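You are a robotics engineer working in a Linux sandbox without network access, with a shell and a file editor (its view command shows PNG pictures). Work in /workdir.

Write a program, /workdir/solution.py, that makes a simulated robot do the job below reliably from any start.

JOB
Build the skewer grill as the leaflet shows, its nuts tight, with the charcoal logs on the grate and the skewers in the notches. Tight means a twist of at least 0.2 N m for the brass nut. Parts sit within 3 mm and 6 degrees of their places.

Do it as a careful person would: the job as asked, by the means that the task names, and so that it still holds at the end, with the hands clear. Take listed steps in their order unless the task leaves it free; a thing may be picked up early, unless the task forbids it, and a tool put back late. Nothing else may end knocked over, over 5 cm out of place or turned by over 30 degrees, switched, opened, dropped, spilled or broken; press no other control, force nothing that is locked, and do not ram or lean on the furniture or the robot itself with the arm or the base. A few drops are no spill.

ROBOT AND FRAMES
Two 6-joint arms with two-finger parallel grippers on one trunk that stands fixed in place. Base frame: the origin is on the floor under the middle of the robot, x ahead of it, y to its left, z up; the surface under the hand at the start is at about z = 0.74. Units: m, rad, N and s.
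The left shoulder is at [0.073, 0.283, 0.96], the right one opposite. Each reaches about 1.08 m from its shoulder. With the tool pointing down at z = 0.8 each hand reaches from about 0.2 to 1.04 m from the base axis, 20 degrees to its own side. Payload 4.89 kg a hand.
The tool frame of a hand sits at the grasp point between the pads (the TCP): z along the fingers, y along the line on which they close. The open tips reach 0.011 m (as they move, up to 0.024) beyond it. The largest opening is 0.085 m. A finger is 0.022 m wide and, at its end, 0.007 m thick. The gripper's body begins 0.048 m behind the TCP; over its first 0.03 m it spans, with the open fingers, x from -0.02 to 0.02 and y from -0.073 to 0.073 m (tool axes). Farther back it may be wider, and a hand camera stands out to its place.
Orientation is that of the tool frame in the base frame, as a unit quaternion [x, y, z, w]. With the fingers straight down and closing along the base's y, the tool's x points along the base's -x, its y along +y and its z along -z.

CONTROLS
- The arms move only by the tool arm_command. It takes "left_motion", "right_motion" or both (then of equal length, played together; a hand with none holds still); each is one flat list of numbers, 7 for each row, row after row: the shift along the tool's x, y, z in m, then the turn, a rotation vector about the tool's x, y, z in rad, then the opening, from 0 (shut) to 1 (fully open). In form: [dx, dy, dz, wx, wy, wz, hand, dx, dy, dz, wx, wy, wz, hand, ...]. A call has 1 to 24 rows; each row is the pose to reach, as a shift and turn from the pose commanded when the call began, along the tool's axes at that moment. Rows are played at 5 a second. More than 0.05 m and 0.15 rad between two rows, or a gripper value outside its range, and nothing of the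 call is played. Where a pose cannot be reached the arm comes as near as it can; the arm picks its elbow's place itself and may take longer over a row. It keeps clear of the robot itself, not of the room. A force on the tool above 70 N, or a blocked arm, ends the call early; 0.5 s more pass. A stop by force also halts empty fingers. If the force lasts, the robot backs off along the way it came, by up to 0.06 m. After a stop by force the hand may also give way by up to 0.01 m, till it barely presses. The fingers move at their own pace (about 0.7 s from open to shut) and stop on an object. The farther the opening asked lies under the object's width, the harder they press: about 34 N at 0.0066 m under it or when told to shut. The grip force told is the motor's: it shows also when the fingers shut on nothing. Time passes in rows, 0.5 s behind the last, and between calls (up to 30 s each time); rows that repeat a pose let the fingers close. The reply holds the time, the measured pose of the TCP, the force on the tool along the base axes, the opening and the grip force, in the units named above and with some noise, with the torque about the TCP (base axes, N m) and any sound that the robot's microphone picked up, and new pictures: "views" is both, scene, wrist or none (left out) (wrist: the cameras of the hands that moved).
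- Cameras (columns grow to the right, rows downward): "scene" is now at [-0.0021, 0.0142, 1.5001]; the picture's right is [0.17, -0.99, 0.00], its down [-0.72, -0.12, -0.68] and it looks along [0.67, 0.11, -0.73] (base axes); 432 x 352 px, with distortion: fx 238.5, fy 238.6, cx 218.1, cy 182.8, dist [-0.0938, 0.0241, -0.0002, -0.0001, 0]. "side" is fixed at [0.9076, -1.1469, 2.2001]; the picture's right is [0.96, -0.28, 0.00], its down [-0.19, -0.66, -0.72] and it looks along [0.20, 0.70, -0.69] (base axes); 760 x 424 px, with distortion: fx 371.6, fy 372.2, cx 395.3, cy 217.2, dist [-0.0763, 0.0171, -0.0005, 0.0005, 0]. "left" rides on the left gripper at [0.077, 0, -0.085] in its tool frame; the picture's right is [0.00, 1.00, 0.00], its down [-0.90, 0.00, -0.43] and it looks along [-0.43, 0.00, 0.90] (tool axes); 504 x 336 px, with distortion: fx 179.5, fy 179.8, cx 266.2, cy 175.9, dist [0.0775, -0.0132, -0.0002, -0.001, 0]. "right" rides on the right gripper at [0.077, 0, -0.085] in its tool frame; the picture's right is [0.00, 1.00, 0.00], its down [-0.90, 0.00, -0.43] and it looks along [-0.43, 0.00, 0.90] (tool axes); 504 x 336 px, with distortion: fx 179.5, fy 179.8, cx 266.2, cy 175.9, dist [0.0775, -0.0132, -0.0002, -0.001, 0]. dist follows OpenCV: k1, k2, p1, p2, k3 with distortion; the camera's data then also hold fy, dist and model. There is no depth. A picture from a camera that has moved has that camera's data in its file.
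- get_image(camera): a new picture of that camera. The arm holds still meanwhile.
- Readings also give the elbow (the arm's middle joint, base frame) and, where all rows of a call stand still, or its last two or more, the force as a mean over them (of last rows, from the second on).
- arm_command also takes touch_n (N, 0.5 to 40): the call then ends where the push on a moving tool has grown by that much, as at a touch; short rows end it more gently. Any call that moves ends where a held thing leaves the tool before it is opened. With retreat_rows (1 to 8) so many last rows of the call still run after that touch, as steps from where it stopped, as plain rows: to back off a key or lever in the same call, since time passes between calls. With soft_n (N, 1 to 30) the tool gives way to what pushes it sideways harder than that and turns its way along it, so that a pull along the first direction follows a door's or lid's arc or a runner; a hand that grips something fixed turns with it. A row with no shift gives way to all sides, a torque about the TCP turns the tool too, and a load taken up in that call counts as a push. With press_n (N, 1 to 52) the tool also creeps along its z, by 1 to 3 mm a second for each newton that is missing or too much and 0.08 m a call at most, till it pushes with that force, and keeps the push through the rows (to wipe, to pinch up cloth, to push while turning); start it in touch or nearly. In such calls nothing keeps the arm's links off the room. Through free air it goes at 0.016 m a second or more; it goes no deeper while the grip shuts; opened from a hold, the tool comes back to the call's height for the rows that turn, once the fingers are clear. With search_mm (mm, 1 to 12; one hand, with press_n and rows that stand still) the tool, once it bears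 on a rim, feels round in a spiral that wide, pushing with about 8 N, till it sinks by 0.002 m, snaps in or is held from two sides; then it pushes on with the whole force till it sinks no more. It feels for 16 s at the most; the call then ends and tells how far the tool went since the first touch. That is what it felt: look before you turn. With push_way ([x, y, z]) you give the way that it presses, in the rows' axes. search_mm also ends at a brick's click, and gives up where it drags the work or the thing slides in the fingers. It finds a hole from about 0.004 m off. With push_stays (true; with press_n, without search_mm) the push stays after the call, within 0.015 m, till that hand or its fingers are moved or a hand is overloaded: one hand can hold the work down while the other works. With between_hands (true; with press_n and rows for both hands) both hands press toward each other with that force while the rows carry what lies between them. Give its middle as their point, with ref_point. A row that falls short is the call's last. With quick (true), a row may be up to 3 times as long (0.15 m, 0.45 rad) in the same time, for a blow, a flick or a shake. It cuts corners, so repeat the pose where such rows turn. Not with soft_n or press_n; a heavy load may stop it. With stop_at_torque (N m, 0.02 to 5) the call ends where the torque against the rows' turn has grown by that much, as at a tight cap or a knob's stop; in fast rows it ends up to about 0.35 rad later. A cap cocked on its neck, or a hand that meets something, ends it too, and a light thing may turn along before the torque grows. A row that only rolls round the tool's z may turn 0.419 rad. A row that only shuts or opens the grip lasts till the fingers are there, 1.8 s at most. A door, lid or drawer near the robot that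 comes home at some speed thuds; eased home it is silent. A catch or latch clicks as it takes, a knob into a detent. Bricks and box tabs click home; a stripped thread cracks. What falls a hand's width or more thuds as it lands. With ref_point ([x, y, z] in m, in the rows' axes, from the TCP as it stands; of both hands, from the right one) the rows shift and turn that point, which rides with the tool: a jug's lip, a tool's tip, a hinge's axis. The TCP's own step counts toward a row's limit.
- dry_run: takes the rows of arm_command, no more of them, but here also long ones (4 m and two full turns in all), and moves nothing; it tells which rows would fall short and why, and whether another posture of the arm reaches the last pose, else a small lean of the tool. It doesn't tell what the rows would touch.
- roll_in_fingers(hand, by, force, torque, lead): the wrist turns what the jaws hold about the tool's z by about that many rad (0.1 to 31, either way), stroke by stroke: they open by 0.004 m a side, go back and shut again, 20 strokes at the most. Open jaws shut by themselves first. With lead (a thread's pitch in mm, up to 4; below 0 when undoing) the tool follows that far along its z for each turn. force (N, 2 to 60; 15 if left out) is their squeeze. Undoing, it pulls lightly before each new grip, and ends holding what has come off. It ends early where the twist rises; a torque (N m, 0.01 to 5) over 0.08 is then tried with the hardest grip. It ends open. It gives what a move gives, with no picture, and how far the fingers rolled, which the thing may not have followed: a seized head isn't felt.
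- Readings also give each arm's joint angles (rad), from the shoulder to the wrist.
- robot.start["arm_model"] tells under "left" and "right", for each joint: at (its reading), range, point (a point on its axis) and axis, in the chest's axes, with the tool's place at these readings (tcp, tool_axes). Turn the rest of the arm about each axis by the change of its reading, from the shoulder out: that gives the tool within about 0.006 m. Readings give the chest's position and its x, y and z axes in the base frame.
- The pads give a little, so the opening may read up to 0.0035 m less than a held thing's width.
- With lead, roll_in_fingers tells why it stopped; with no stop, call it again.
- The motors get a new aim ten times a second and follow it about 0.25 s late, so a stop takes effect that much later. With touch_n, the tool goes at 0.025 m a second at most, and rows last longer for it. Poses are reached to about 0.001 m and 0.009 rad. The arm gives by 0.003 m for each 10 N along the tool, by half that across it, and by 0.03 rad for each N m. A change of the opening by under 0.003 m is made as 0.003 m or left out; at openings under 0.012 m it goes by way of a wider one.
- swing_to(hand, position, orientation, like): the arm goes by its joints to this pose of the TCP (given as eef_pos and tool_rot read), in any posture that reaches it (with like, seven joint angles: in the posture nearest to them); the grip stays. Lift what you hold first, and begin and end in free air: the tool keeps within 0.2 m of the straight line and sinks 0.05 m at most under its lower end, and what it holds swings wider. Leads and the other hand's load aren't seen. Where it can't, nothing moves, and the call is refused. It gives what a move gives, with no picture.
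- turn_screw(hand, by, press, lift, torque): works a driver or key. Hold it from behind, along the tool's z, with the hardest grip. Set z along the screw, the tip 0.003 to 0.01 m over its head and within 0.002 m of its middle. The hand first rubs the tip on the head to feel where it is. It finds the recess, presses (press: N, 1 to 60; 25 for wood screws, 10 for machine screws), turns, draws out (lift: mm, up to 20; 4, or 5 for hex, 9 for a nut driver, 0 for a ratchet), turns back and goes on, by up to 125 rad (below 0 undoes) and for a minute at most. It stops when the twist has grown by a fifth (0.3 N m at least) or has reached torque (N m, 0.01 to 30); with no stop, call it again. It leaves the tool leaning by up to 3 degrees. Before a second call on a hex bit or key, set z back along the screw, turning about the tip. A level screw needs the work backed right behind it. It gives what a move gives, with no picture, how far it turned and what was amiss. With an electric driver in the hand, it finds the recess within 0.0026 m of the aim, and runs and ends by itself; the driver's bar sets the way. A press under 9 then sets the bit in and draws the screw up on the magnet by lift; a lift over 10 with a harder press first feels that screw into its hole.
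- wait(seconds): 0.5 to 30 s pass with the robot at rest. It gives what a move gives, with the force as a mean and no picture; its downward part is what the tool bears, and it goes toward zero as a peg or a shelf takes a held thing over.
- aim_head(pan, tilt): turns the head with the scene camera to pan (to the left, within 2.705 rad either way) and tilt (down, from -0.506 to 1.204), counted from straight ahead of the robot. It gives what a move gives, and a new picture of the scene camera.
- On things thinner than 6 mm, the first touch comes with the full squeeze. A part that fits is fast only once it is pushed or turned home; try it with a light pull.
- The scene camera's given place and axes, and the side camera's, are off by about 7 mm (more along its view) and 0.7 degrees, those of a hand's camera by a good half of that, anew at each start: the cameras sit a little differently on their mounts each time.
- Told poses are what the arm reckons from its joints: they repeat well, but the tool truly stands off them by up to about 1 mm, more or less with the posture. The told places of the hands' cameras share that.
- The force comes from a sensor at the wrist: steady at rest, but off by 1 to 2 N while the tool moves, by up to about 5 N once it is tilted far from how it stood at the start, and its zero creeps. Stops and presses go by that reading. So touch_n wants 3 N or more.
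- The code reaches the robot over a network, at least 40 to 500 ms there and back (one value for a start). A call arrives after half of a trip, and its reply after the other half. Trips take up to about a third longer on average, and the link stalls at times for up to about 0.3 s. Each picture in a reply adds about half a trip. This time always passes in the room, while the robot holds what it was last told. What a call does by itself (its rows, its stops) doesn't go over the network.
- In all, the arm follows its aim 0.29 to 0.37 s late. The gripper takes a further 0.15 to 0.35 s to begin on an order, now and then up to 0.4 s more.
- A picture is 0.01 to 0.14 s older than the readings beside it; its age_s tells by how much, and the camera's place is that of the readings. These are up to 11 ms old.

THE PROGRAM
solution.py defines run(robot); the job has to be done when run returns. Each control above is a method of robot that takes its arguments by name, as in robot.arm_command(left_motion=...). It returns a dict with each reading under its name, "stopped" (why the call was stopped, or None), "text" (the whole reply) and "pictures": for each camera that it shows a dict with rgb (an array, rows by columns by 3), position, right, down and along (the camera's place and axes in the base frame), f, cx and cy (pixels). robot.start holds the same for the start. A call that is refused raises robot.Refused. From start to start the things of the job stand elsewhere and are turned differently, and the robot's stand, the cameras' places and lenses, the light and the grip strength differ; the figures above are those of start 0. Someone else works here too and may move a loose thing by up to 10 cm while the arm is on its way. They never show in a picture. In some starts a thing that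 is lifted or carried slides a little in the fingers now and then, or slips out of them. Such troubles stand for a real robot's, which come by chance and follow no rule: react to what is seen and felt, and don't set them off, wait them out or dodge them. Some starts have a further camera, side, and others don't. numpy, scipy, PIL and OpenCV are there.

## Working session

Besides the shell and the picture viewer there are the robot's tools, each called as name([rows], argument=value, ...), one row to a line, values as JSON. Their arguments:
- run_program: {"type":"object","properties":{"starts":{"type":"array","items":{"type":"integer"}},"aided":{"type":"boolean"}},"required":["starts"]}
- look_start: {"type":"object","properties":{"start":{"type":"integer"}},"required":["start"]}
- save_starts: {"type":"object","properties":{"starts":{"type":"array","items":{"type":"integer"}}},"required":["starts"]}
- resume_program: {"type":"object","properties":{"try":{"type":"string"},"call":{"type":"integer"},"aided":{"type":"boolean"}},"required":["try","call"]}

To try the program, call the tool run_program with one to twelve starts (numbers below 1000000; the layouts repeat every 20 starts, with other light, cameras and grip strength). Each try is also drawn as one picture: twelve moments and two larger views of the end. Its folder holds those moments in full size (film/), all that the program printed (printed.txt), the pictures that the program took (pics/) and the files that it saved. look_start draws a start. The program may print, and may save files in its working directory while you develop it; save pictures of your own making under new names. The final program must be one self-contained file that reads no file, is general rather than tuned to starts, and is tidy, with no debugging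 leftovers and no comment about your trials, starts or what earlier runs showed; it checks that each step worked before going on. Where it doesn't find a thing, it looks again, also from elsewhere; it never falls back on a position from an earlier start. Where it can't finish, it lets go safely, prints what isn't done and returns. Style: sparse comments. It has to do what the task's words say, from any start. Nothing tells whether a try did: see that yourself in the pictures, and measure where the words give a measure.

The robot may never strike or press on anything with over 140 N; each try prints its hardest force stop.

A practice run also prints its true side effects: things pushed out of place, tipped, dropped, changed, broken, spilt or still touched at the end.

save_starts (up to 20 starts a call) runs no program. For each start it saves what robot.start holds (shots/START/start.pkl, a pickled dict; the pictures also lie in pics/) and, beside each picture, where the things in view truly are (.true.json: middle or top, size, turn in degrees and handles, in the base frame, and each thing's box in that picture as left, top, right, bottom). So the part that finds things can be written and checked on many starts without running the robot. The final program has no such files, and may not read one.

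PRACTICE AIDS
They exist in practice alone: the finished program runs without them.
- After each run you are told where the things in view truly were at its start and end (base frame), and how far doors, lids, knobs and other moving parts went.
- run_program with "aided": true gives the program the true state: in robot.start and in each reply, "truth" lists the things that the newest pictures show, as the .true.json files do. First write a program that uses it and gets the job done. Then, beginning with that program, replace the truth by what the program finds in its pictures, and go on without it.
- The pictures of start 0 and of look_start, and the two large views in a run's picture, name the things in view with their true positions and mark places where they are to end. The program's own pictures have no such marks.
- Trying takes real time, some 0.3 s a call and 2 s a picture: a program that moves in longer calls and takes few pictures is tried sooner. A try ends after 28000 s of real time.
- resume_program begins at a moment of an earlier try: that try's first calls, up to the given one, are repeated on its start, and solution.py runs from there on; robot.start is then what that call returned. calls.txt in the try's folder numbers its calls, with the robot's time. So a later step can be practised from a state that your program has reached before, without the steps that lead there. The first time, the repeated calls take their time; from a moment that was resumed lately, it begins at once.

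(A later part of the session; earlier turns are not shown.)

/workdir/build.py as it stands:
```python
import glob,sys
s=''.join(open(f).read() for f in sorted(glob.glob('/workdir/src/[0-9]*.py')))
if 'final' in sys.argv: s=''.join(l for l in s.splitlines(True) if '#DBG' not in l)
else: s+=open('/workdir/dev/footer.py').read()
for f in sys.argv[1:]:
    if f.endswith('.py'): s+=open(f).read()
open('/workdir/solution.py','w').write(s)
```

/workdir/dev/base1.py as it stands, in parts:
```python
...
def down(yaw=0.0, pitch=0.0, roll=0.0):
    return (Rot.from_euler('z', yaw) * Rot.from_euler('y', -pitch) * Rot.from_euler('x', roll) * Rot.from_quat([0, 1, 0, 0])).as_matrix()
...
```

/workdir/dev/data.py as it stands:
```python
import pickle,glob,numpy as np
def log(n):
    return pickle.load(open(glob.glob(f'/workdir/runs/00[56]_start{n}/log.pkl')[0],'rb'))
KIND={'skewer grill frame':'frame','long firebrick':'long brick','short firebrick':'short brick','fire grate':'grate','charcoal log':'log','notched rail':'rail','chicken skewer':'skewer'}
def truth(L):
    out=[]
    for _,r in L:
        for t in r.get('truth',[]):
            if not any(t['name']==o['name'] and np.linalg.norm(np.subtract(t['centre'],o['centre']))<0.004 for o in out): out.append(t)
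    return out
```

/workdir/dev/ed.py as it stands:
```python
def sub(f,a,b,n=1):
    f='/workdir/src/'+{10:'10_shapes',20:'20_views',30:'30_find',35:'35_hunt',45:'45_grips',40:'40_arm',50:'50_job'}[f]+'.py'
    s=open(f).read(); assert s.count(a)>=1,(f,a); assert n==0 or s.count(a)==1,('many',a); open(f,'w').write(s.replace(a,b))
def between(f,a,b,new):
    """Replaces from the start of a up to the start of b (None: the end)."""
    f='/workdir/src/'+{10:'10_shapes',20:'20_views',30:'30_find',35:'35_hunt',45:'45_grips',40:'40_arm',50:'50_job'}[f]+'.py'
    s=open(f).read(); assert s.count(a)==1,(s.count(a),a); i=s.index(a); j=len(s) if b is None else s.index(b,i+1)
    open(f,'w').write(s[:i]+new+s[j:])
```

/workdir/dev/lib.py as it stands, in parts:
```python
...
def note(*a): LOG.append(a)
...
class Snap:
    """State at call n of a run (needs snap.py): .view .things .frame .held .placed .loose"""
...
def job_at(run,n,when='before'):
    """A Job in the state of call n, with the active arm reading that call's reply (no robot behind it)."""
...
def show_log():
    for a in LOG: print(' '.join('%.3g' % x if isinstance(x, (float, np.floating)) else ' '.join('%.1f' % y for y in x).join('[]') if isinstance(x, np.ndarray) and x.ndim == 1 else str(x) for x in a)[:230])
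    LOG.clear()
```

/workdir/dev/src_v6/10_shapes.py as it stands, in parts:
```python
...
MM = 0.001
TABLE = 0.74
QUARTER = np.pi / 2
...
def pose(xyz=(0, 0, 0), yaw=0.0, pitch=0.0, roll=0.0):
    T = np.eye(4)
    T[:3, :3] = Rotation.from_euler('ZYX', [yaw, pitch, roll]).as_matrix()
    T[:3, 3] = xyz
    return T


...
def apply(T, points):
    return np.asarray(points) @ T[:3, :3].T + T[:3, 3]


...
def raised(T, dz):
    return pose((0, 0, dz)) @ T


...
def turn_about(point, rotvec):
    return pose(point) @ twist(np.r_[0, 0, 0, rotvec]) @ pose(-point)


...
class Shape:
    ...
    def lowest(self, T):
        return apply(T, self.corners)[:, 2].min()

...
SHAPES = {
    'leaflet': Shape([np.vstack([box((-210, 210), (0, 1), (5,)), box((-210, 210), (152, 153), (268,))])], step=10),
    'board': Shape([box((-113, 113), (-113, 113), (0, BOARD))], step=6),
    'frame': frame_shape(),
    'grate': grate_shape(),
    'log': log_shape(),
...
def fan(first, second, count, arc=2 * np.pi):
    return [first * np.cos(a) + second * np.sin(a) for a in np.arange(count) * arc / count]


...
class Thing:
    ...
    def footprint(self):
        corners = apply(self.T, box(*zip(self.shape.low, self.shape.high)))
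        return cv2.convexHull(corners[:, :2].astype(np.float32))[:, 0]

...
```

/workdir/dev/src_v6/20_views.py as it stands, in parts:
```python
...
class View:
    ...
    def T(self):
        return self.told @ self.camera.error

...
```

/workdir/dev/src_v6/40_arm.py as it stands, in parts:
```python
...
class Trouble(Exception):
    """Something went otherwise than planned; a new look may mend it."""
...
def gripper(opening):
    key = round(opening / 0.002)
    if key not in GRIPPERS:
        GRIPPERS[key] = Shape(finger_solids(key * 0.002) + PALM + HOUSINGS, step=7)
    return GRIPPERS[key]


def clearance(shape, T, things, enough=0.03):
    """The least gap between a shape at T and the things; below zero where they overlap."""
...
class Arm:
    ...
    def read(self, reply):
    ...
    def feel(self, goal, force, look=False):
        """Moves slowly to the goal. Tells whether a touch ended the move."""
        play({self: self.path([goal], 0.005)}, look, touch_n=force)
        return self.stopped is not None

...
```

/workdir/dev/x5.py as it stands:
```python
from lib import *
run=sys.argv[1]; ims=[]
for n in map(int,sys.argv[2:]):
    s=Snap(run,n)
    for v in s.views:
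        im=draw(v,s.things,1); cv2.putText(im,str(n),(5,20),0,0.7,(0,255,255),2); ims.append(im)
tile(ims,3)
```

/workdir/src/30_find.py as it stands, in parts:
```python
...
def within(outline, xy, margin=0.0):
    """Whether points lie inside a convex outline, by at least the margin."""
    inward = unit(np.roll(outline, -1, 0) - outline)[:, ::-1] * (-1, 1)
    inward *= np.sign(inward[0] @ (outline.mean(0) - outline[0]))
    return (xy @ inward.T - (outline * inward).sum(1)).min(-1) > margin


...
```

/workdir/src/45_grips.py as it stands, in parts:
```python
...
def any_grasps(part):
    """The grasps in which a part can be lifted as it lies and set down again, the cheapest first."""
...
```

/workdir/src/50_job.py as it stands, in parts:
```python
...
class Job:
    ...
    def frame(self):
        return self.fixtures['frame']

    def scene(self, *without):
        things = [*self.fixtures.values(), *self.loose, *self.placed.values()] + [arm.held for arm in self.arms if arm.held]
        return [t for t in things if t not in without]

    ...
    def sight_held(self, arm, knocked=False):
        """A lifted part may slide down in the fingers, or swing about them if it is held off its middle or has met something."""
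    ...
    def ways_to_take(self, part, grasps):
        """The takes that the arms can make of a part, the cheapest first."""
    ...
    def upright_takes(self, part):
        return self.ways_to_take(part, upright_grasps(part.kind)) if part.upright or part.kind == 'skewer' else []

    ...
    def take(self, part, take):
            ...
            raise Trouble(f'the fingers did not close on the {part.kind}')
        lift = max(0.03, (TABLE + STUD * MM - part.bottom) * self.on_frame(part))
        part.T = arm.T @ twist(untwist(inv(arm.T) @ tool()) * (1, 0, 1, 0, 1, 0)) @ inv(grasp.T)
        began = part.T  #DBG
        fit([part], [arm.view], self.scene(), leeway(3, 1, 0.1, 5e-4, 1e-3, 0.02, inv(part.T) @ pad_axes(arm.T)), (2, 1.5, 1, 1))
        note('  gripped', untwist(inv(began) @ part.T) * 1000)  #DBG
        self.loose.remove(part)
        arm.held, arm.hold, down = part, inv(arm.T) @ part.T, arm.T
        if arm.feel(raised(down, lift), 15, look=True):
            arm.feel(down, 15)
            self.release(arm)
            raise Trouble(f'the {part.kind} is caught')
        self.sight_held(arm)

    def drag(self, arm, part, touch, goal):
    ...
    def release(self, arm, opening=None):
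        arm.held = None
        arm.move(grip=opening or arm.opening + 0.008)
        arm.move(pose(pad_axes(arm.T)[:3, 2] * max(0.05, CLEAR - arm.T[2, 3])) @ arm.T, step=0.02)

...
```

View /workdir/view/a.png

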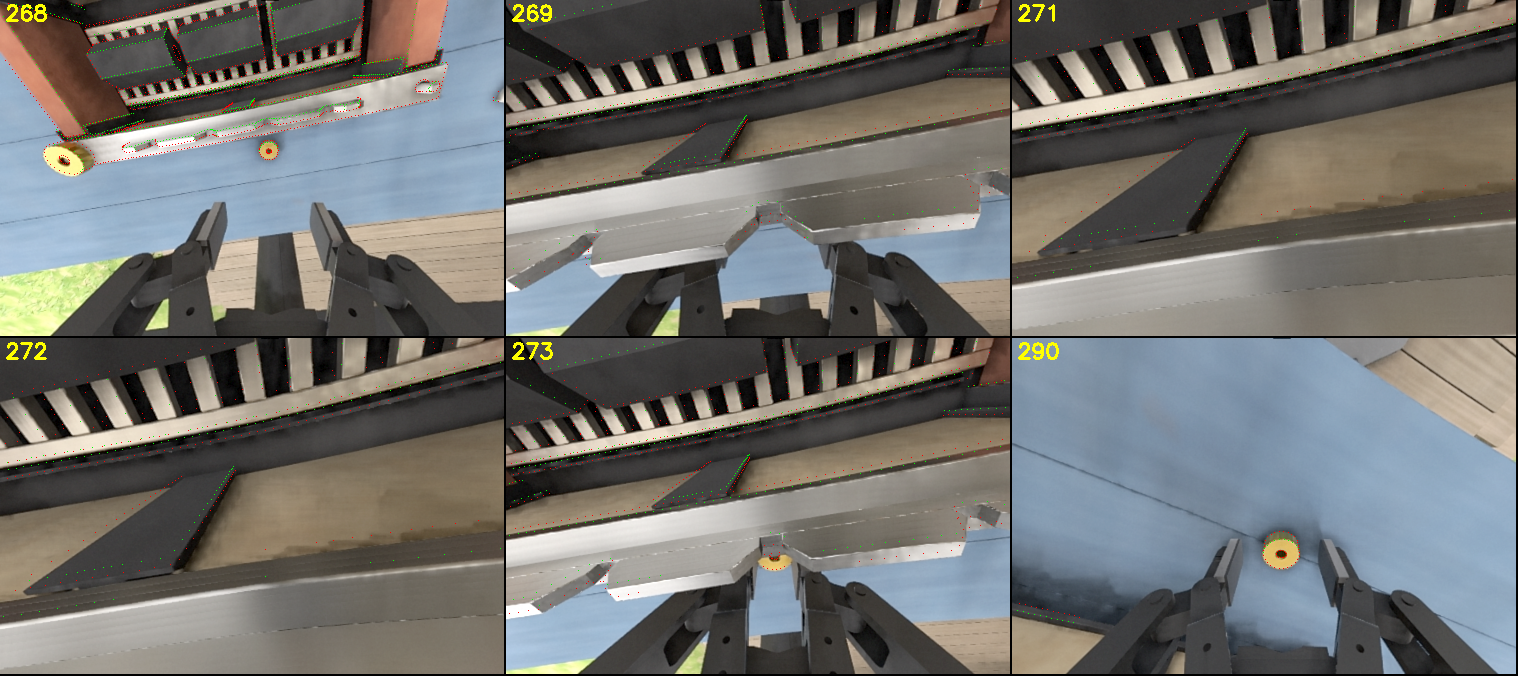

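```bash
cd /workdir/dev && cat > e4.py <<'EOF'
from ed import *
sub(50, """        if arm.feel(raised(down, lift), 15, look=True):
            arm.feel(down, 15)
            self.release(arm)
            raise Trouble(f'the {part.kind} is caught')
        self.sight_held(arm)
""", """        out = pose(self.way_from_under_plate(arm)) @ down
        if not np.allclose(out, down) and arm.feel(out, 15) or arm.feel(raised(out, lift), 15, look=True):
            arm.feel(raised(arm.T, down[2, 3] - arm.T[2, 3]), 15)
            self.release(arm)
            raise Trouble(f'the {part.kind} is caught')
        self.sight_held(arm)

    def way_from_under_plate(self, arm):
        \"\"\"The shortest free shift along the table after which the held part can be lifted past the frame's plate.\"\"\"
        part, others = arm.held, self.scene(arm.held)

        def under(shift):
            return within(self.frame.footprint(), (apply(part.T, part.shape.points) + shift)[:, :2], -0.002).any()

        def room(shift):
            return min(clearance(part.shape, pose(shift) @ part.T, others), clearance(gripper(arm.opening), pose(shift) @ arm.T, others))

        if part.bottom < TABLE + 0.012 and under(0):
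            least = min(room(0), 0.002) - 0.001
            for far in (0.006, 0.012, 0.02, 0.035, 0.05, 0.08):
                shifts = [far * way + 0.001 * Z for way in fan(X, Y, 12)]
                shifts = [shift for shift in shifts if not under(shift) and all(room(share * shift) > least for share in (0.3, 0.6, 1))]
                if shifts:
                    note('  from under', max(shifts, key=room) * 1000)  #DBG
                    return max(shifts, key=room)
        return 0
""")
EOF
python3 e4.py && cat mkresume.py && export OMP_NUM_THREADS=1 OPENBLAS_NUM_THREADS=1 && cat > t1.py <<'EOF'
from lib import *
j=job_at('027_start254',40,'before'); a=j.active
s=Snap('027_start254',39); a.read(s.reply)
print(a.side,a.held and a.held.T[:3,3])
t=time.time(); print(j.way_from_under_plate(a),time.time()-t); show_log()
EOF
python3 t1.py
```

```text
"""mkresume.py RUN N [extra add-ons]: builds solution.py that goes on from the state after call N of RUN."""
import sys,pickle,base64,subprocess
run,n=sys.argv[1],int(sys.argv[2])
start=pickle.load(open(f'/workdir/runs/{run}/log.pkl','rb'))[0]; st=pickle.load(open(f'/workdir/runs/{run}/states.pkl','rb'))[n]
blob=base64.b64encode(pickle.dumps((start,st))).decode()
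open('/workdir/dev/resume.py','w').write(f'''
import base64
_START, _ST = pickle.loads(base64.b64decode("{blob}"))
for _p in _START['pictures'].values(): _p['rgb'] = np.zeros((336, 504, 3), np.uint8)
def _init3(s, robot):
    now = robot.start; robot.start = _START; _init2(s, robot); robot.start = now
    s.fixtures = {{k: Thing(*t) for k, t in _ST['fixtures'].items()}}; s.loose = [Thing(*t) for t in _ST['loose']]
    s.placed = {{k: Thing(*t) for k, t in _ST['placed'].items()}}; s.table, s.frame_began, s.failures = _ST['table'], _ST['frame_began'], _ST['failures']
    for a in s.arms:
        _, a.camera.error, a.camera.blue = _ST['cams'][a.side]; a.read(dict(now, pictures=None)); a.grip = a.opening
        if a.side in _ST['held']: a.held, a.hold, a.grip = Thing(*_ST['held'][a.side][0]), _ST['held'][a.side][1], 0
        if a.side == _ST['active']: s.active = a
Job.__init__ = _init3
Job.survey = lambda s: None
''')
subprocess.run(['python3','/workdir/build.py','dev/resume.py',*sys.argv[3:]],cwd='/workdir')
left [ 0.75 -0.1   0.74]
[-0.   -0.01  0.  ] 0.08872842788696289
  from under [-0.0 -6.0 1.0]
```

```bash
cd /workdir/dev && python3 - <<'EOF'
from ed import *
sub(50, "+ shift)[:, :2], -0.002).any()", "+ shift)[:, :2], -0.003).any()")
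EOF
python3 mkresume.py 027_start254 32
```

```text
(no output)
```

resume_program(try="027_start254", call=32)

```text
start 254: the program ran to its end; ended at 1964 s after 348 calls; force stops 0; side effects: none; picture: runs/028_start254/film.png
truly, at the start (base frame, m): skewer grill frame middle [0.81, 0.09, 0.793], turned -90.0 degrees; long firebrick middle [0.621, 0.341, 0.77], turned -67.0 degrees; long firebrick middle [0.773, 0.583, 0.77], turned -140.0 degrees; long firebrick middle [0.962, 0.445, 0.77], turned 63.0 degrees; long firebrick middle [0.819, 0.336, 0.77], turned 117.0 degrees; short firebrick middle [0.649, 0.529, 0.77], turned -41.0 degrees; short firebrick middle [0.733, 0.303, 0.77], turned -81.0 degrees; fire grate middle [0.804, -0.123, 0.749], turned 2.0 degrees; charcoal log middle [0.73, 0.432, 0.754], turned 75.0 degrees; charcoal log middle [0.787, 0.472, 0.754], turned -45.0 degrees; charcoal log middle [0.849, 0.482, 0.754], turned -88.0 degrees; notched rail middle [0.58, 0.055, 0.751], turned -88.0 degrees; notched rail middle [0.63, 0.09, 0.751], turned -91.0 degrees; chicken skewer middle [0.808, -0.2, 0.759], turned -88.0 degrees; chicken skewer middle [0.81, -0.251, 0.759], turned -87.0 degrees; chicken skewer middle [0.811, -0.302, 0.759], turned -90.0 degrees
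truly, at the end (base frame, m): skewer grill frame middle [0.81, 0.09, 0.793], turned -90.0 degrees; long firebrick middle [0.752, 0.153, 0.799], turned -90.0 degrees; long firebrick middle [0.867, 0.026, 0.799], turned 89.0 degrees; long firebrick middle [0.868, 0.153, 0.799], turned 90.0 degrees; long firebrick middle [0.751, 0.027, 0.799], turned 90.0 degrees; short firebrick middle [0.81, 0.225, 0.799], turned 0.0 degrees; short firebrick middle [0.809, -0.044, 0.799], turned 180.0 degrees; fire grate middle [0.81, 0.09, 0.778], turned -90.0 degrees; charcoal log middle [0.81, 0.161, 0.801], turned -93.0 degrees; charcoal log middle [0.81, 0.09, 0.801], turned -156.0 degrees; charcoal log middle [0.81, 0.02, 0.801], turned 93.0 degrees; notched rail middle [0.868, 0.089, 0.84], turned -90.0 degrees; notched rail middle [0.752, 0.09, 0.84], turned -90.0 degrees; chicken skewer middle [0.81, 0.112, 0.842], turned -90.0 degrees; chicken skewer middle [0.81, 0.158, 0.842], turned -90.0 degrees; chicken skewer middle [0.811, 0.066, 0.842], turned -90.0 degrees
The grill is built.
```

```bash
cd /workdir && head -50 runs/028_start254/notes.txt | cut -c1-170; grep -n "TROUBLE\|UNPLACED\|shift\|REFUSED\|slide" runs/028_start254/notes.txt | cut -c1-170
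```

```text
0 choose grate [749.9 -96.1] (0, 0) 6.5 left lean 0 gcost 2.8 open 85.2 roll 0
2   part [0.2 -0.4 0.0 -0.0 0.0 1.2] 0.855
3   part [0.4 0.3 0.0 0.0 -0.0 -1.1] 0.828
5   part [-0.2 0.0 0.0 -0.0 0.0 -0.4] 0.782
6   shut 58.1 [0.5 0.6 0.9] [-1.1 -0.3 -0.8 4.1 -1.8 3.0]
6   gripped [-0.0 0.3 0.2 0.0 -0.5 3.6]
6   from under [-0.0 -6.0 1.0]
8   held [-0.1 0.0 0.1 0.0 -0.2 -2.0] 0.755 F [0.4 -0.1 -4.5] open 58.1
9   held [0.1 -0.1 0.1 0.0 0.6 -1.0] 0.753 F [0.6 0.8 -3.4] open 58.1
9   frame [-0.4 0.1 0.2 0.0 0.0 -2.1] 0.836
10   held [0.0 -0.1 -0.0 0.0 1.1 -1.0] 0.756 F [0.5 0.2 -3.4] open 58.1
10   frame [0.0 -0.1 -0.2 -0.0 0.0 3.0] 0.921
14   off [0.4 0.2 12.5 2.9 5.7 -4.8] (0, 0, 0)
15   in row 5 (left hand): TOUCH [0.2 -0.3 3.0 0.1 0.0 -2.0] [0.3 0.1 -1.5]
20   frame [-0.2 0.5 0.2 -0.0 0.0 0.5] 0.857
20     stays rail [-1.0 0.5 0.0 -0.0 0.0 -1.3] 0.773
20     stays nut [-0.9 0.4 0.0 0.0 0.0 -0.0] 0.955
20     stays nut [-0.2 0.9 0.0 0.0 0.0 0.0] 0.893
20   sits grate (0, 0) [-0.1 0.1 0.6 0.1 -0.2 -3.8] 0.86
20 choose log [731.8 433.3] (70.5, 0) 0.315 left lean 0 gcost 0 open 52 roll 0
22   part [-2.1 0.7 0.0 0.0 -0.0 33.7] 0.93
23   part [-0.0 -0.3 0.0 0.0 0.0 -2.0] 0.99
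25   part [-0.1 0.0 0.0 0.0 0.0 1.8] 1
26   shut 31.9 [0.3 0.0 1.4] [0.0 -0.1 -0.0 0.7 5.6 1.9]
26   gripped [-0.0 -0.2 0.0 0.0 0.1 -6.2]
27   held [0.0 0.0 0.0 0.0 0.1 0.2] 0.984 F [0.7 0.6 -0.3] open 31.9
28   held [0.0 -0.0 0.0 0.0 0.0 -0.4] 0.934 F [0.5 0.8 0.3] open 31.9
28   frame [0.1 -0.4 -0.0 0.0 -0.0 1.0] 0.844
29   held [0.0 -0.0 0.0 0.0 0.0 -0.0] 0.918 F [0.2 0.3 0.1] open 31.9
29   frame [0.2 0.0 0.1 -0.0 -0.0 -1.5] 0.881
30   off [-0.5 -0.1 5.1 -2.8 0.2 0.4] (0, 0, 0)
31   in row 3 (left hand): TOUCH [0.4 -0.7 -0.1 -2.8 0.2 0.4] [0.7 0.3 1.3]
33 choose log [849.0 481.5] (-70.5, 0) 0.477 left lean 0 gcost 0.096 open 52 roll 0
34   part [-0.3 0.1 0.0 0.0 0.0 -2.5] 0.92
35   part [-0.0 0.0 0.0 0.0 0.0 -0.9] 1
37   part [-0.3 -0.1 0.0 0.0 0.0 1.8] 1
38   shut 32.3 [0.6 0.0 1.2] [0.5 0.3 0.2 -2.5 -3.7 1.0]
38   gripped [-0.1 -0.1 0.0 0.0 0.2 -5.8]
39   held [-0.0 0.0 0.0 -0.0 0.2 -0.5] 1 F [0.1 0.2 0.0] open 32.3
40   held [-0.0 -0.0 0.0 0.0 0.2 -0.1] 0.948 F [0.5 0.2 0.4] open 32.3
40   frame [-0.3 0.1 -0.1 0.0 0.0 1.4] 0.876
41   held [0.0 -0.0 0.0 0.0 0.2 -0.2] 1 F [0.6 0.3 0.4] open 32.3
41   frame [0.1 -0.0 -0.1 -0.0 0.0 0.8] 0.834
43   off [-0.2 -0.3 4.2 0.0 2.6 3.4] (0, 0, 0)
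44   in None [-0.3 -0.2 -0.1 -1.4 1.2 -5.1] [-0.6 0.8 5.5]
46 choose log [786.6 475.1] (0, 0) 0.206 left lean 0 gcost 0 open 62 roll 0
47   part [-3.5 -0.4 0.0 0.0 -0.0 13.6] 0.9
48   part [0.0 0.2 0.0 0.0 0.0 3.6] 1
50   part [0.1 -0.1 0.0 0.0 0.0 -0.3] 1
51   shut 32.3 [0.3 0.1 0.9] [0.6 0.1 -0.0 -4.2 1.4 -3.1]
257:251 shift nut [695.0 215.0 747.1] up [-0.0 0.0 100.0] to [630.0 -10.0 740.0] [0.0 0.0 100.0] 0.926 0.242 right w 25 55 tool [20.4 3.8 -97.8]
```

```bash
ps aux --sort=-%cpu | head -8; free -m; df -h /workdir | tail -1; ls -la --time-style=full-iso /workdir/runs/028_start254 | head; ls -la --time-style=full-iso /workdir/runs/028_start254/pics | sed -n '2,6p;$p'; ls -ld --time-style=full-iso /workdir/runs/027_*
```

```text
USER       PID %CPU %MEM    VSZ   RSS TTY      STAT START   TIME COMMAND
root         1  0.3  0.3  67304 14400 ?        S<Ll Dec26   3:20 /process_api --firecracker-init --addr 0.0.0.0:2024 --max-ws-buffer-size 32768 --block-local-connections --log-vsock-port 5002 --control-vsock-port 5001 --listen-vsock-port 2024 --tcp-readiness-only --auth-required
root      9828  0.1  0.0      0     0 ?        I    01:08   0:01 [kdamond.0]
root      9332  0.0  0.0      0     0 ?        I    Dec26   0:01 [kworker/0:0-cgroup_pidlist_destroy]
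root        43  0.0  0.0      0     0 ?        SN   Dec26   0:07 [khugepaged]
root      9830  0.0  0.0      0     0 ?        I    01:22   0:00 [kworker/1:2-virtio_vsock]
root      9459  0.0  0.0      0     0 ?        I    00:20   0:00 [kworker/1:1-cgroup_pidlist_destroy]
               total        used        free      shared  buff/cache   available
Mem:            3984         349        3655          13         207        3635
Swap:              0           0           0
/dev/vda        252G  5.9G   76G   8% /
total 3936
drwxr-xr-x   4 agent agent    4096 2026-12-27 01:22:59.058937695 +0000 .
drwxr-xr-x 101 agent agent    4096 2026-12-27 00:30:20.022804452 +0000 ..
-rw-r--r--   1 agent agent    9174 1970-01-01 00:00:00.000000000 +0000 calls.txt
drwxr-xr-x   2 agent agent    4096 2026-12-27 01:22:59.006937693 +0000 film
-rw-r--r--   1 agent agent 1442548 1970-01-01 00:00:00.000000000 +0000 film.png
-rw-r--r--   1 agent agent  872969 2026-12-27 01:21:59.794935195 +0000 log.pkl
-rw-r--r--   1 agent agent   19786 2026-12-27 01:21:59.793169001 +0000 notes.txt
drwxr-xr-x   2 agent agent   12288 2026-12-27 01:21:53.023176568 +0000 pics
-rw-r--r--   1 agent agent      20 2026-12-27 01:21:59.789654978 +0000 printed.txt
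drwxr-xr-x 2 agent agent  12288 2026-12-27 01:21:53.023176568 +0000 .
drwxr-xr-x 4 agent agent   4096 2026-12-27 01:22:59.058937695 +0000 ..
-rw-r--r-- 1 agent agent    281 1970-01-01 00:00:00.000000000 +0000 048_right.json
-rw-r--r-- 1 agent agent 304538 1970-01-01 00:00:00.000000000 +0000 048_right.png
-rw-r--r-- 1 agent agent    277 1970-01-01 00:00:00.000000000 +0000 051_left.json
-rw-r--r-- 1 agent agent 248550 1970-01-01 00:00:00.000000000 +0000 436_left.png
drwxr-xr-x 4 agent agent 4096 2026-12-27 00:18:58.074775689 +0000 /workdir/runs/027_start240
drwxr-xr-x 4 agent agent 4096 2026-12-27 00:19:28.414776968 +0000 /workdir/runs/027_start242
drwxr-xr-x 4 agent agent 4096 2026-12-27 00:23:15.910786564 +0000 /workdir/runs/027_start243
drwxr-xr-x 4 agent agent 4096 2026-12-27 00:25:46.214792903 +0000 /workdir/runs/027_start244
drwxr-xr-x 4 agent agent 4096 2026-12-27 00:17:04.846770913 +0000 /workdir/runs/027_start245
drwxr-xr-x 4 agent agent 4096 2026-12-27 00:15:36.498767187 +0000 /workdir/runs/027_start246
drwxr-xr-x 4 agent agent 4096 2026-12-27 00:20:16.094778979 +0000 /workdir/runs/027_start248
drwxr-xr-x 4 agent agent 4096 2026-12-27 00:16:08.018768516 +0000 /workdir/runs/027_start251
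drwxr-xr-x 4 agent agent 4096 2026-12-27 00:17:27.382771863 +0000 /workdir/runs/027_start252
drwxr-xr-x 4 agent agent 4096 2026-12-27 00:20:55.462780640 +0000 /workdir/runs/027_start253
drwxr-xr-x 4 agent agent 4096 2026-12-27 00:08:51.394750100 +0000 /workdir/runs/027_start254
drwxr-xr-x 4 agent agent 4096 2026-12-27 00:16:28.550769382 +0000 /workdir/runs/027_start258
```

```bash
cd /workdir/dev && export OMP_NUM_THREADS=1 OPENBLAS_NUM_THREADS=1 && awk '$1>=186 && $1<=262' ../runs/026_start216/notes.txt | cut -c1-160; python3 x5.py 026_start216 194 195 196 197 202 207
```

```text
189   frame [-0.4 0.5 -0.4 0.0 -0.0 0.4] 0.849
189     stays rail [-0.1 -0.4 -0.0 -0.0 -0.0 -3.6] 0.791
189     stays nut [0.1 -0.2 -0.0 0.0 -0.0 -0.0] 0.951
189     stays nut [-0.1 -0.2 0.0 0.0 0.0 -0.0] 0.896
189     stays nut [-0.3 0.2 0.0 0.0 0.0 0.0] 0.978
189   sits log (70.5, 0) [1.2 0.5 -0.0 0.1 -0.0 5.7] 0.912
189   sits log (0, 0) [0.7 0.3 0.2 0.2 -0.4 3.9] 0.932
189   sits log (-70.5, 0) [0.1 0.2 0.2 0.1 0.4 -1.4] 0.91
189   sits long brick (-63.4, 58.0) [0.7 -0.4 -0.1 -0.3 -0.8 -3.8] 0.976
189   sits long brick (63.4, -58.0) [0.0 -0.1 -0.2 0.3 0.7 -4.0] 0.986
189   sits long brick (63.4, 58.0) [0.2 0.0 -0.1 -0.5 0.4 3.0] 0.99
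189   sits long brick (-63.4, -58.0) [-0.1 0.5 -0.1 0.3 -0.5 -3.5] 0.991
189   sits short brick (135.2, 0) [-0.2 0.4 -0.1 0.8 -0.5 13.9] 0.979
189   sits short brick (-135.2, 0) [-0.2 0.1 -0.4 0.7 0.1 8.0] 1
189 choose rail [638.3 90.7] (0, 58.0) 0.135 left lean 0 gcost 0 open 34 roll 0
190   part [0.2 -0.3 -0.0 -0.0 -0.0 -2.6] 0.946
191   part [2.5 -1.2 -0.0 0.0 -0.0 0.4] 0.668
193   part [0.7 -0.4 -0.0 0.0 -0.0 -0.2] 0.868
194   shut 4.2 [0.2 0.8 0.1] [-0.6 0.1 -0.5 1.4 -1.4 -2.6]
194   gripped [0.0 -0.3 0.0 0.0 -0.0 -0.9]
195   held [-0.0 -0.0 -0.0 0.0 0.1 1.3] 0.96 F [-0.6 0.8 -3.4] open 4.2
196   held [-0.0 -0.0 0.0 -0.0 0.1 -0.5] 0.984 F [-0.1 0.6 -3.3] open 4.2
196   frame [0.0 -0.1 0.4 0.0 -0.0 -0.7] 0.787
197   held [-0.0 -0.0 -0.0 -0.0 0.1 0.3] 0.984 F [-0.3 0.5 -3.0] open 4.2
197   frame [-0.0 0.2 -0.1 0.0 0.0 0.1] 0.856
201   off [0.4 0.2 20.0 -1.5 -2.6 -5.0] (0, 0, 0)
202   in row 6 (left hand): TOUCH [0.7 -0.4 8.2 -4.3 -30.9 3.4] [-0.6 -0.2 1.4]
203   held [0.0 -0.1 0.0 -0.0 -0.2 -0.1] 0.96 F [-0.2 0.4 -3.0] open 4.2
203   frame [-0.0 -0.1 -0.1 -0.0 -0.0 1.2] 0.807
205   off [0.2 0.0 20.5 1.3 -5.7 2.2] (0, 0, 0)
206   in row 6 (left hand): TOUCH [0.4 -0.8 7.7 -2.9 -15.6 2.2] [-0.2 0.5 -0.9]
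207   held [-0.0 0.0 -0.0 -0.0 0.1 1.3] 0.976 F [-0.4 0.5 -2.8] open 4.2
207   frame [-0.1 0.2 0.0 0.0 0.0 -1.6] 0.837
211   off [1.3 0.6 20.4 1.3 0.1 -4.7] (1.2, 0, 0)
212   in row 6 (left hand): TOUCH [0.8 0.2 7.8 -0.1 -1.3 -3.3] [-0.2 0.4 -1.3]
213   held [-0.0 0.1 -0.0 0.0 0.2 0.0] 0.976 F [0.1 0.7 -3.5] open 4.2
213   frame [-0.2 0.1 0.1 -0.0 0.0 3.0] 0.87
216   off [-0.9 -0.2 19.4 -3.0 -6.7 0.8] (-1.2, 0, 0)
217   in row 6 (left hand): TOUCH [-1.4 -0.2 7.8 -0.1 -3.9 -0.6] [0.3 0.3 -1.4]
218   held [-0.0 -0.0 -0.0 -0.0 0.2 0.1] 0.96 F [0.1 0.8 -3.5] open 4.2
218   frame [0.3 -0.3 0.2 -0.0 -0.0 -2.2] 0.818
219   off [-0.1 1.2 20.5 -3.0 -0.9 -1.1] (0, 1.2, 0)
220   in row 6 (left hand): TOUCH [-0.4 1.2 7.7 -0.1 -0.9 -1.1] [0.3 0.5 -0.1]
221   held [-0.0 0.0 -0.0 -0.0 0.2 0.2] 0.937 F [-0.5 0.8 -3.2] open 4.2
221   frame [-0.0 0.2 -0.1 0.0 0.0 -0.4] 0.843
224   off [-0.2 -1.2 19.8 2.7 -3.5 -0.5] (0, -1.2, 0)
225   in row 6 (left hand): TOUCH [-0.5 -1.3 7.8 -1.6 3.6 -9.0] [0.2 0.0 -1.6]
226   held [-0.0 0.0 -0.0 0.0 0.2 -0.4] 0.944 F [-0.4 1.2 -3.2] open 4.2
226   frame [0.0 -0.3 -0.1 0.0 0.0 2.3] 0.847
230   off [-0.1 -0.1 19.7 -1.5 3.8 10.9] (0, 0, 0.008)
231   in row 6 (left hand): TOUCH [0.6 -0.3 8.3 5.5 -6.1 5.3] [-0.3 0.3 -1.4]
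232   held [-0.0 -0.0 -0.0 -0.0 0.2 -0.1] 0.968 F [-0.1 1.0 -3.4] open 4.2
232   frame [-0.0 0.4 -0.1 -0.0 -0.0 -1.7] 0.821
233   off [0.2 0.1 19.9 -4.4 -7.3 -7.4] (0, 0, -0.008)
234   in row 6 (left hand): TOUCH [-0.4 0.3 8.4 -1.6 -4.5 -7.4] [0.4 0.6 -1.9]
234 TROUBLE the rail does not go into its place [750.6 89.4 869.1]
236   laid [0.8 -1.3 2.9 -6.3 1.0 1.3]
241     hunt rail [756.7 502.4 751.0] up [-0.0 -0.0 100.0] yaw -120 1.76 0.946 0.646
241     hunt rail [756.7 502.4 751.0] up [-0.0 -0.0 100.0] yaw -120 1.76 0.946 0.646
241     hunt rail [756.7 502.4 751.0] up [-0.0 -0.0 100.0] yaw -120 1.76 0.946 0.646
241     stays nut [-0.3 0.0 -0.0 -0.0 -0.0 0.0] 0.986
241     stays rail [-0.0 0.0 0.0 -0.0 0.0 0.0] 0.946
244   frame [0.3 -0.0 -0.2 0.0 -0.0 1.7] 0.867
244     stays rail [0.3 0.8 0.0 -0.0 0.0 4.4] 0.773
244     stays nut [-0.0 0.2 0.0 0.0 -0.0 -0.0] 0.917
244     stays nut [0.2 0.0 0.0 0.0 0.0 -0.0] 0.944
244     stays nut [0.4 -0.3 0.0 0.0 0.0 0.0] 0.958
247   frame [-0.1 -0.4 -0.0 -0.0 -0.0 -1.0] 0.849
247     stays nut [0.1 -0.2 0.0 0.0 -0.0 -0.0] 0.952
247     stays nut [0.1 -0.1 0.0 0.0 0.0 0.0] 0.889
247     stays nut [-0.1 0.0 0.0 0.0 0.0 0.0] 0.956
247   sits log (70.5, 0) [0.4 0.6 0.1 0.1 -0.1 8.0] 0.904
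247   sits log (0, 0) [0.4 0.2 0.2 0.1 -0.1 5.6] 0.915
247   sits log (-70.5, 0) [0.1 0.2 0.2 0.2 0.4 -2.0] 0.926
247   sits long brick (-63.4, 58.0) [0.8 -0.4 -0.2 -0.4 -0.4 -4.6] 0.964
247   sits long brick (63.4, -58.0) [-0.1 -0.1 -0.3 0.3 0.5 -3.6] 1
247   sits long brick (63.4, 58.0) [0.2 0.0 -0.1 -0.4 0.2 2.1] 0.988
247   sits long brick (-63.4, -58.0) [-0.1 0.4 -0.2 0.4 -0.3 -4.2] 0.979
247   sits short brick (135.2, 0) [-0.2 0.4 -0.1 0.9 -0.5 9.5] 0.986
247   sits short brick (-135.2, 0) [-0.0 0.3 -0.3 0.8 -0.0 7.7] 0.952
247 choose rail [581.7 99.0] (0, 58.0) 0.131 left lean 0 gcost 0 open 34 roll 0
249   part [0.2 -0.7 -0.0 -0.0 -0.0 -4.5] 0.936
250   part [-0.1 -0.0 -0.0 0.0 -0.0 0.0] 0.971
252   part [-0.8 -0.2 -0.0 -0.0 -0.0 -0.6] 0.956
253   shut 4.2 [0.4 0.2 0.1] [0.8 0.2 -1.1 -2.8 0.1 -0.0]
253   gripped [0.5 -0.1 0.0 0.0 -0.0 -1.2]
254   held [0.0 -0.1 -0.0 -0.0 0.0 0.3] 0.928 F [-0.3 0.6 -3.6] open 4.2
255   held [0.0 -0.1 0.0 -0.0 -0.1 -0.6] 0.936 F [-1.0 0.9 -3.2] open 4.2
255   frame [-0.2 0.4 0.1 -0.0 0.0 -0.7] 0.764
256   held [0.0 -0.0 0.0 -0.0 -0.1 0.4] 0.952 F [-0.2 0.3 -3.2] open 4.2
256   frame [0.0 -0.5 0.3 -0.0 -0.0 -0.7] 0.823
260   off [-0.2 -0.2 20.0 4.2 4.2 -3.4] (0, 0, 0)
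261   in row 6 (left hand): TOUCH [-0.2 -0.6 0.4 1.4 -1.5 -3.4] [0.0 0.6 -2.9]
```

View /workdir/view/a.png

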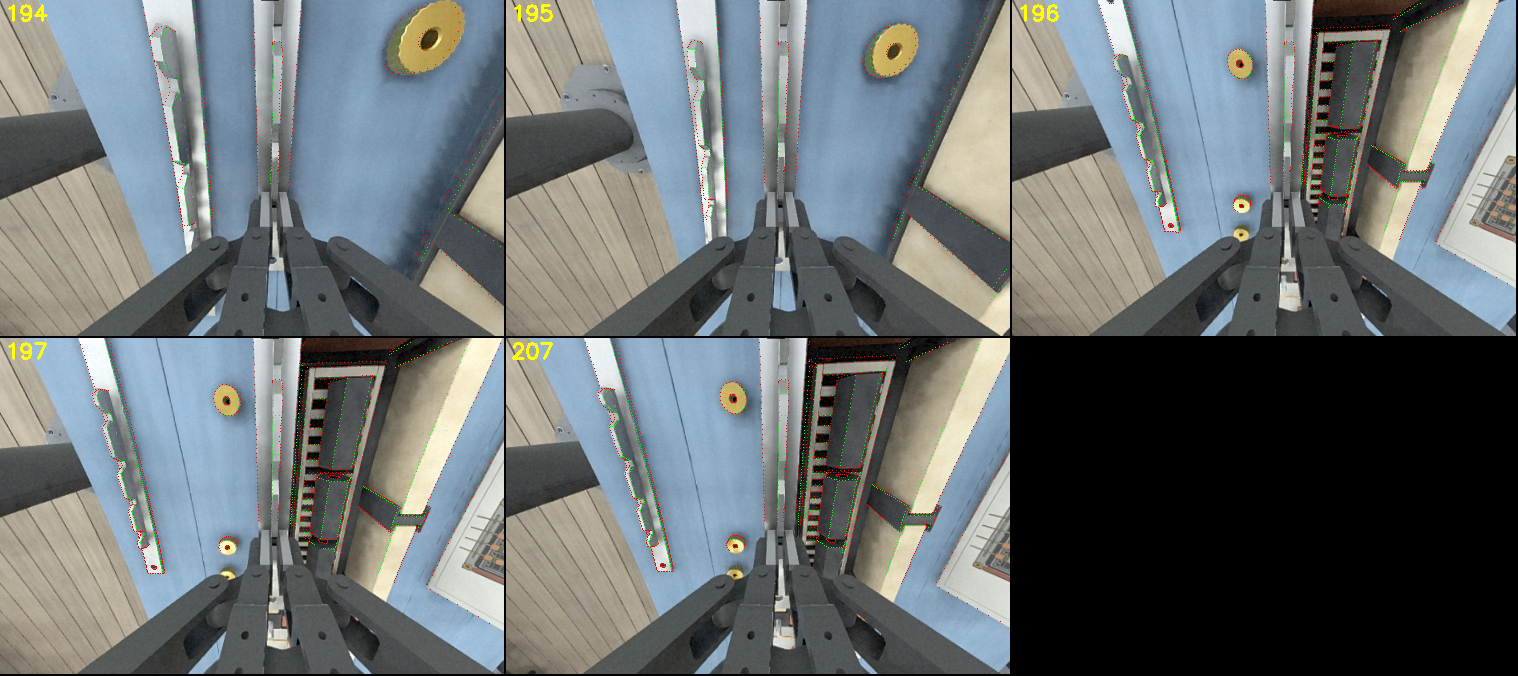

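```bash
cd /workdir/dev && export OMP_NUM_THREADS=1 OPENBLAS_NUM_THREADS=1 && cat > t2.py <<'EOF'
from lib import *
j=job_at('027_start254',296,'before')
F=j.frame.T
j.loose=[t for t in j.loose if t.kind!='nut']
for side in (-1,1):
  for name,R in (('upright',np.eye(4)),('side-axis v',turn_about(SHAPES['nut'].middle,QUARTER*X)),('side-axis u',turn_about(SHAPES['nut'].middle,QUARTER*Y))):
    row=[]
    for v in (62,68,73,78,84,90,100):
        T=F@pose((-0.035,side*v*MM,0))@R; T=raised(T,TABLE-SHAPES['nut'].lowest(T))
        n=Thing('nut',T); j.loose.append(n)
        t=time.time()
        tk=j.upright_takes(n) or j.ways_to_take(n,any_grasps(n))
        row.append((v,len(tk), round(tk[0].cost,1) if tk else None))
        j.loose.remove(n)
    print(side,'x=%.2f'%T[0,3],name,row,flush=True)
EOF
timeout 550 python3 t2.py
```

```text
-1 x=0.86 upright [(62, 0, None), (68, 0, None), (73, 0, None), (78, 0, None), (84, 0, None), (90, 0, None), (100, 1, np.float64(5.5))]
-1 x=0.86 side-axis v [(62, 0, None), (68, 0, None), (73, 0, None), (78, 0, None), (84, 1, np.float64(16.5)), (90, 2, np.float64(15.6)), (100, 22, np.float64(12.0))]
-1 x=0.86 side-axis u [(62, 0, None), (68, 0, None), (73, 0, None), (78, 0, None), (84, 0, None), (90, 3, np.float64(16.9)), (100, 22, np.float64(12.0))]
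1 x=0.67 upright [(62, 0, None), (68, 0, None), (73, 3, np.float64(7.5)), (78, 64, np.float64(4.0)), (84, 151, np.float64(2.4)), (90, 152, np.float64(1.5)), (100, 1, np.float64(4.9))]
1 x=0.66 side-axis v [(62, 0, None), (68, 0, None), (73, 0, None), (78, 39, np.float64(11.8)), (84, 112, np.float64(9.6)), (90, 151, np.float64(9.0)), (100, 151, np.float64(8.9))]
1 x=0.67 side-axis u [(62, 0, None), (68, 0, None), (73, 10, np.float64(13.6)), (78, 79, np.float64(10.4)), (84, 151, np.float64(8.8)), (90, 152, np.float64(8.5)), (100, 152, np.float64(8.4))]
```

```bash
cd /workdir && python3 build.py && grep -c "way_from_under_plate" solution.py && grep -c "_START" solution.py; rm -rf dev/src_v7 && cp -r src dev/src_v7
```

```text
2
0
```

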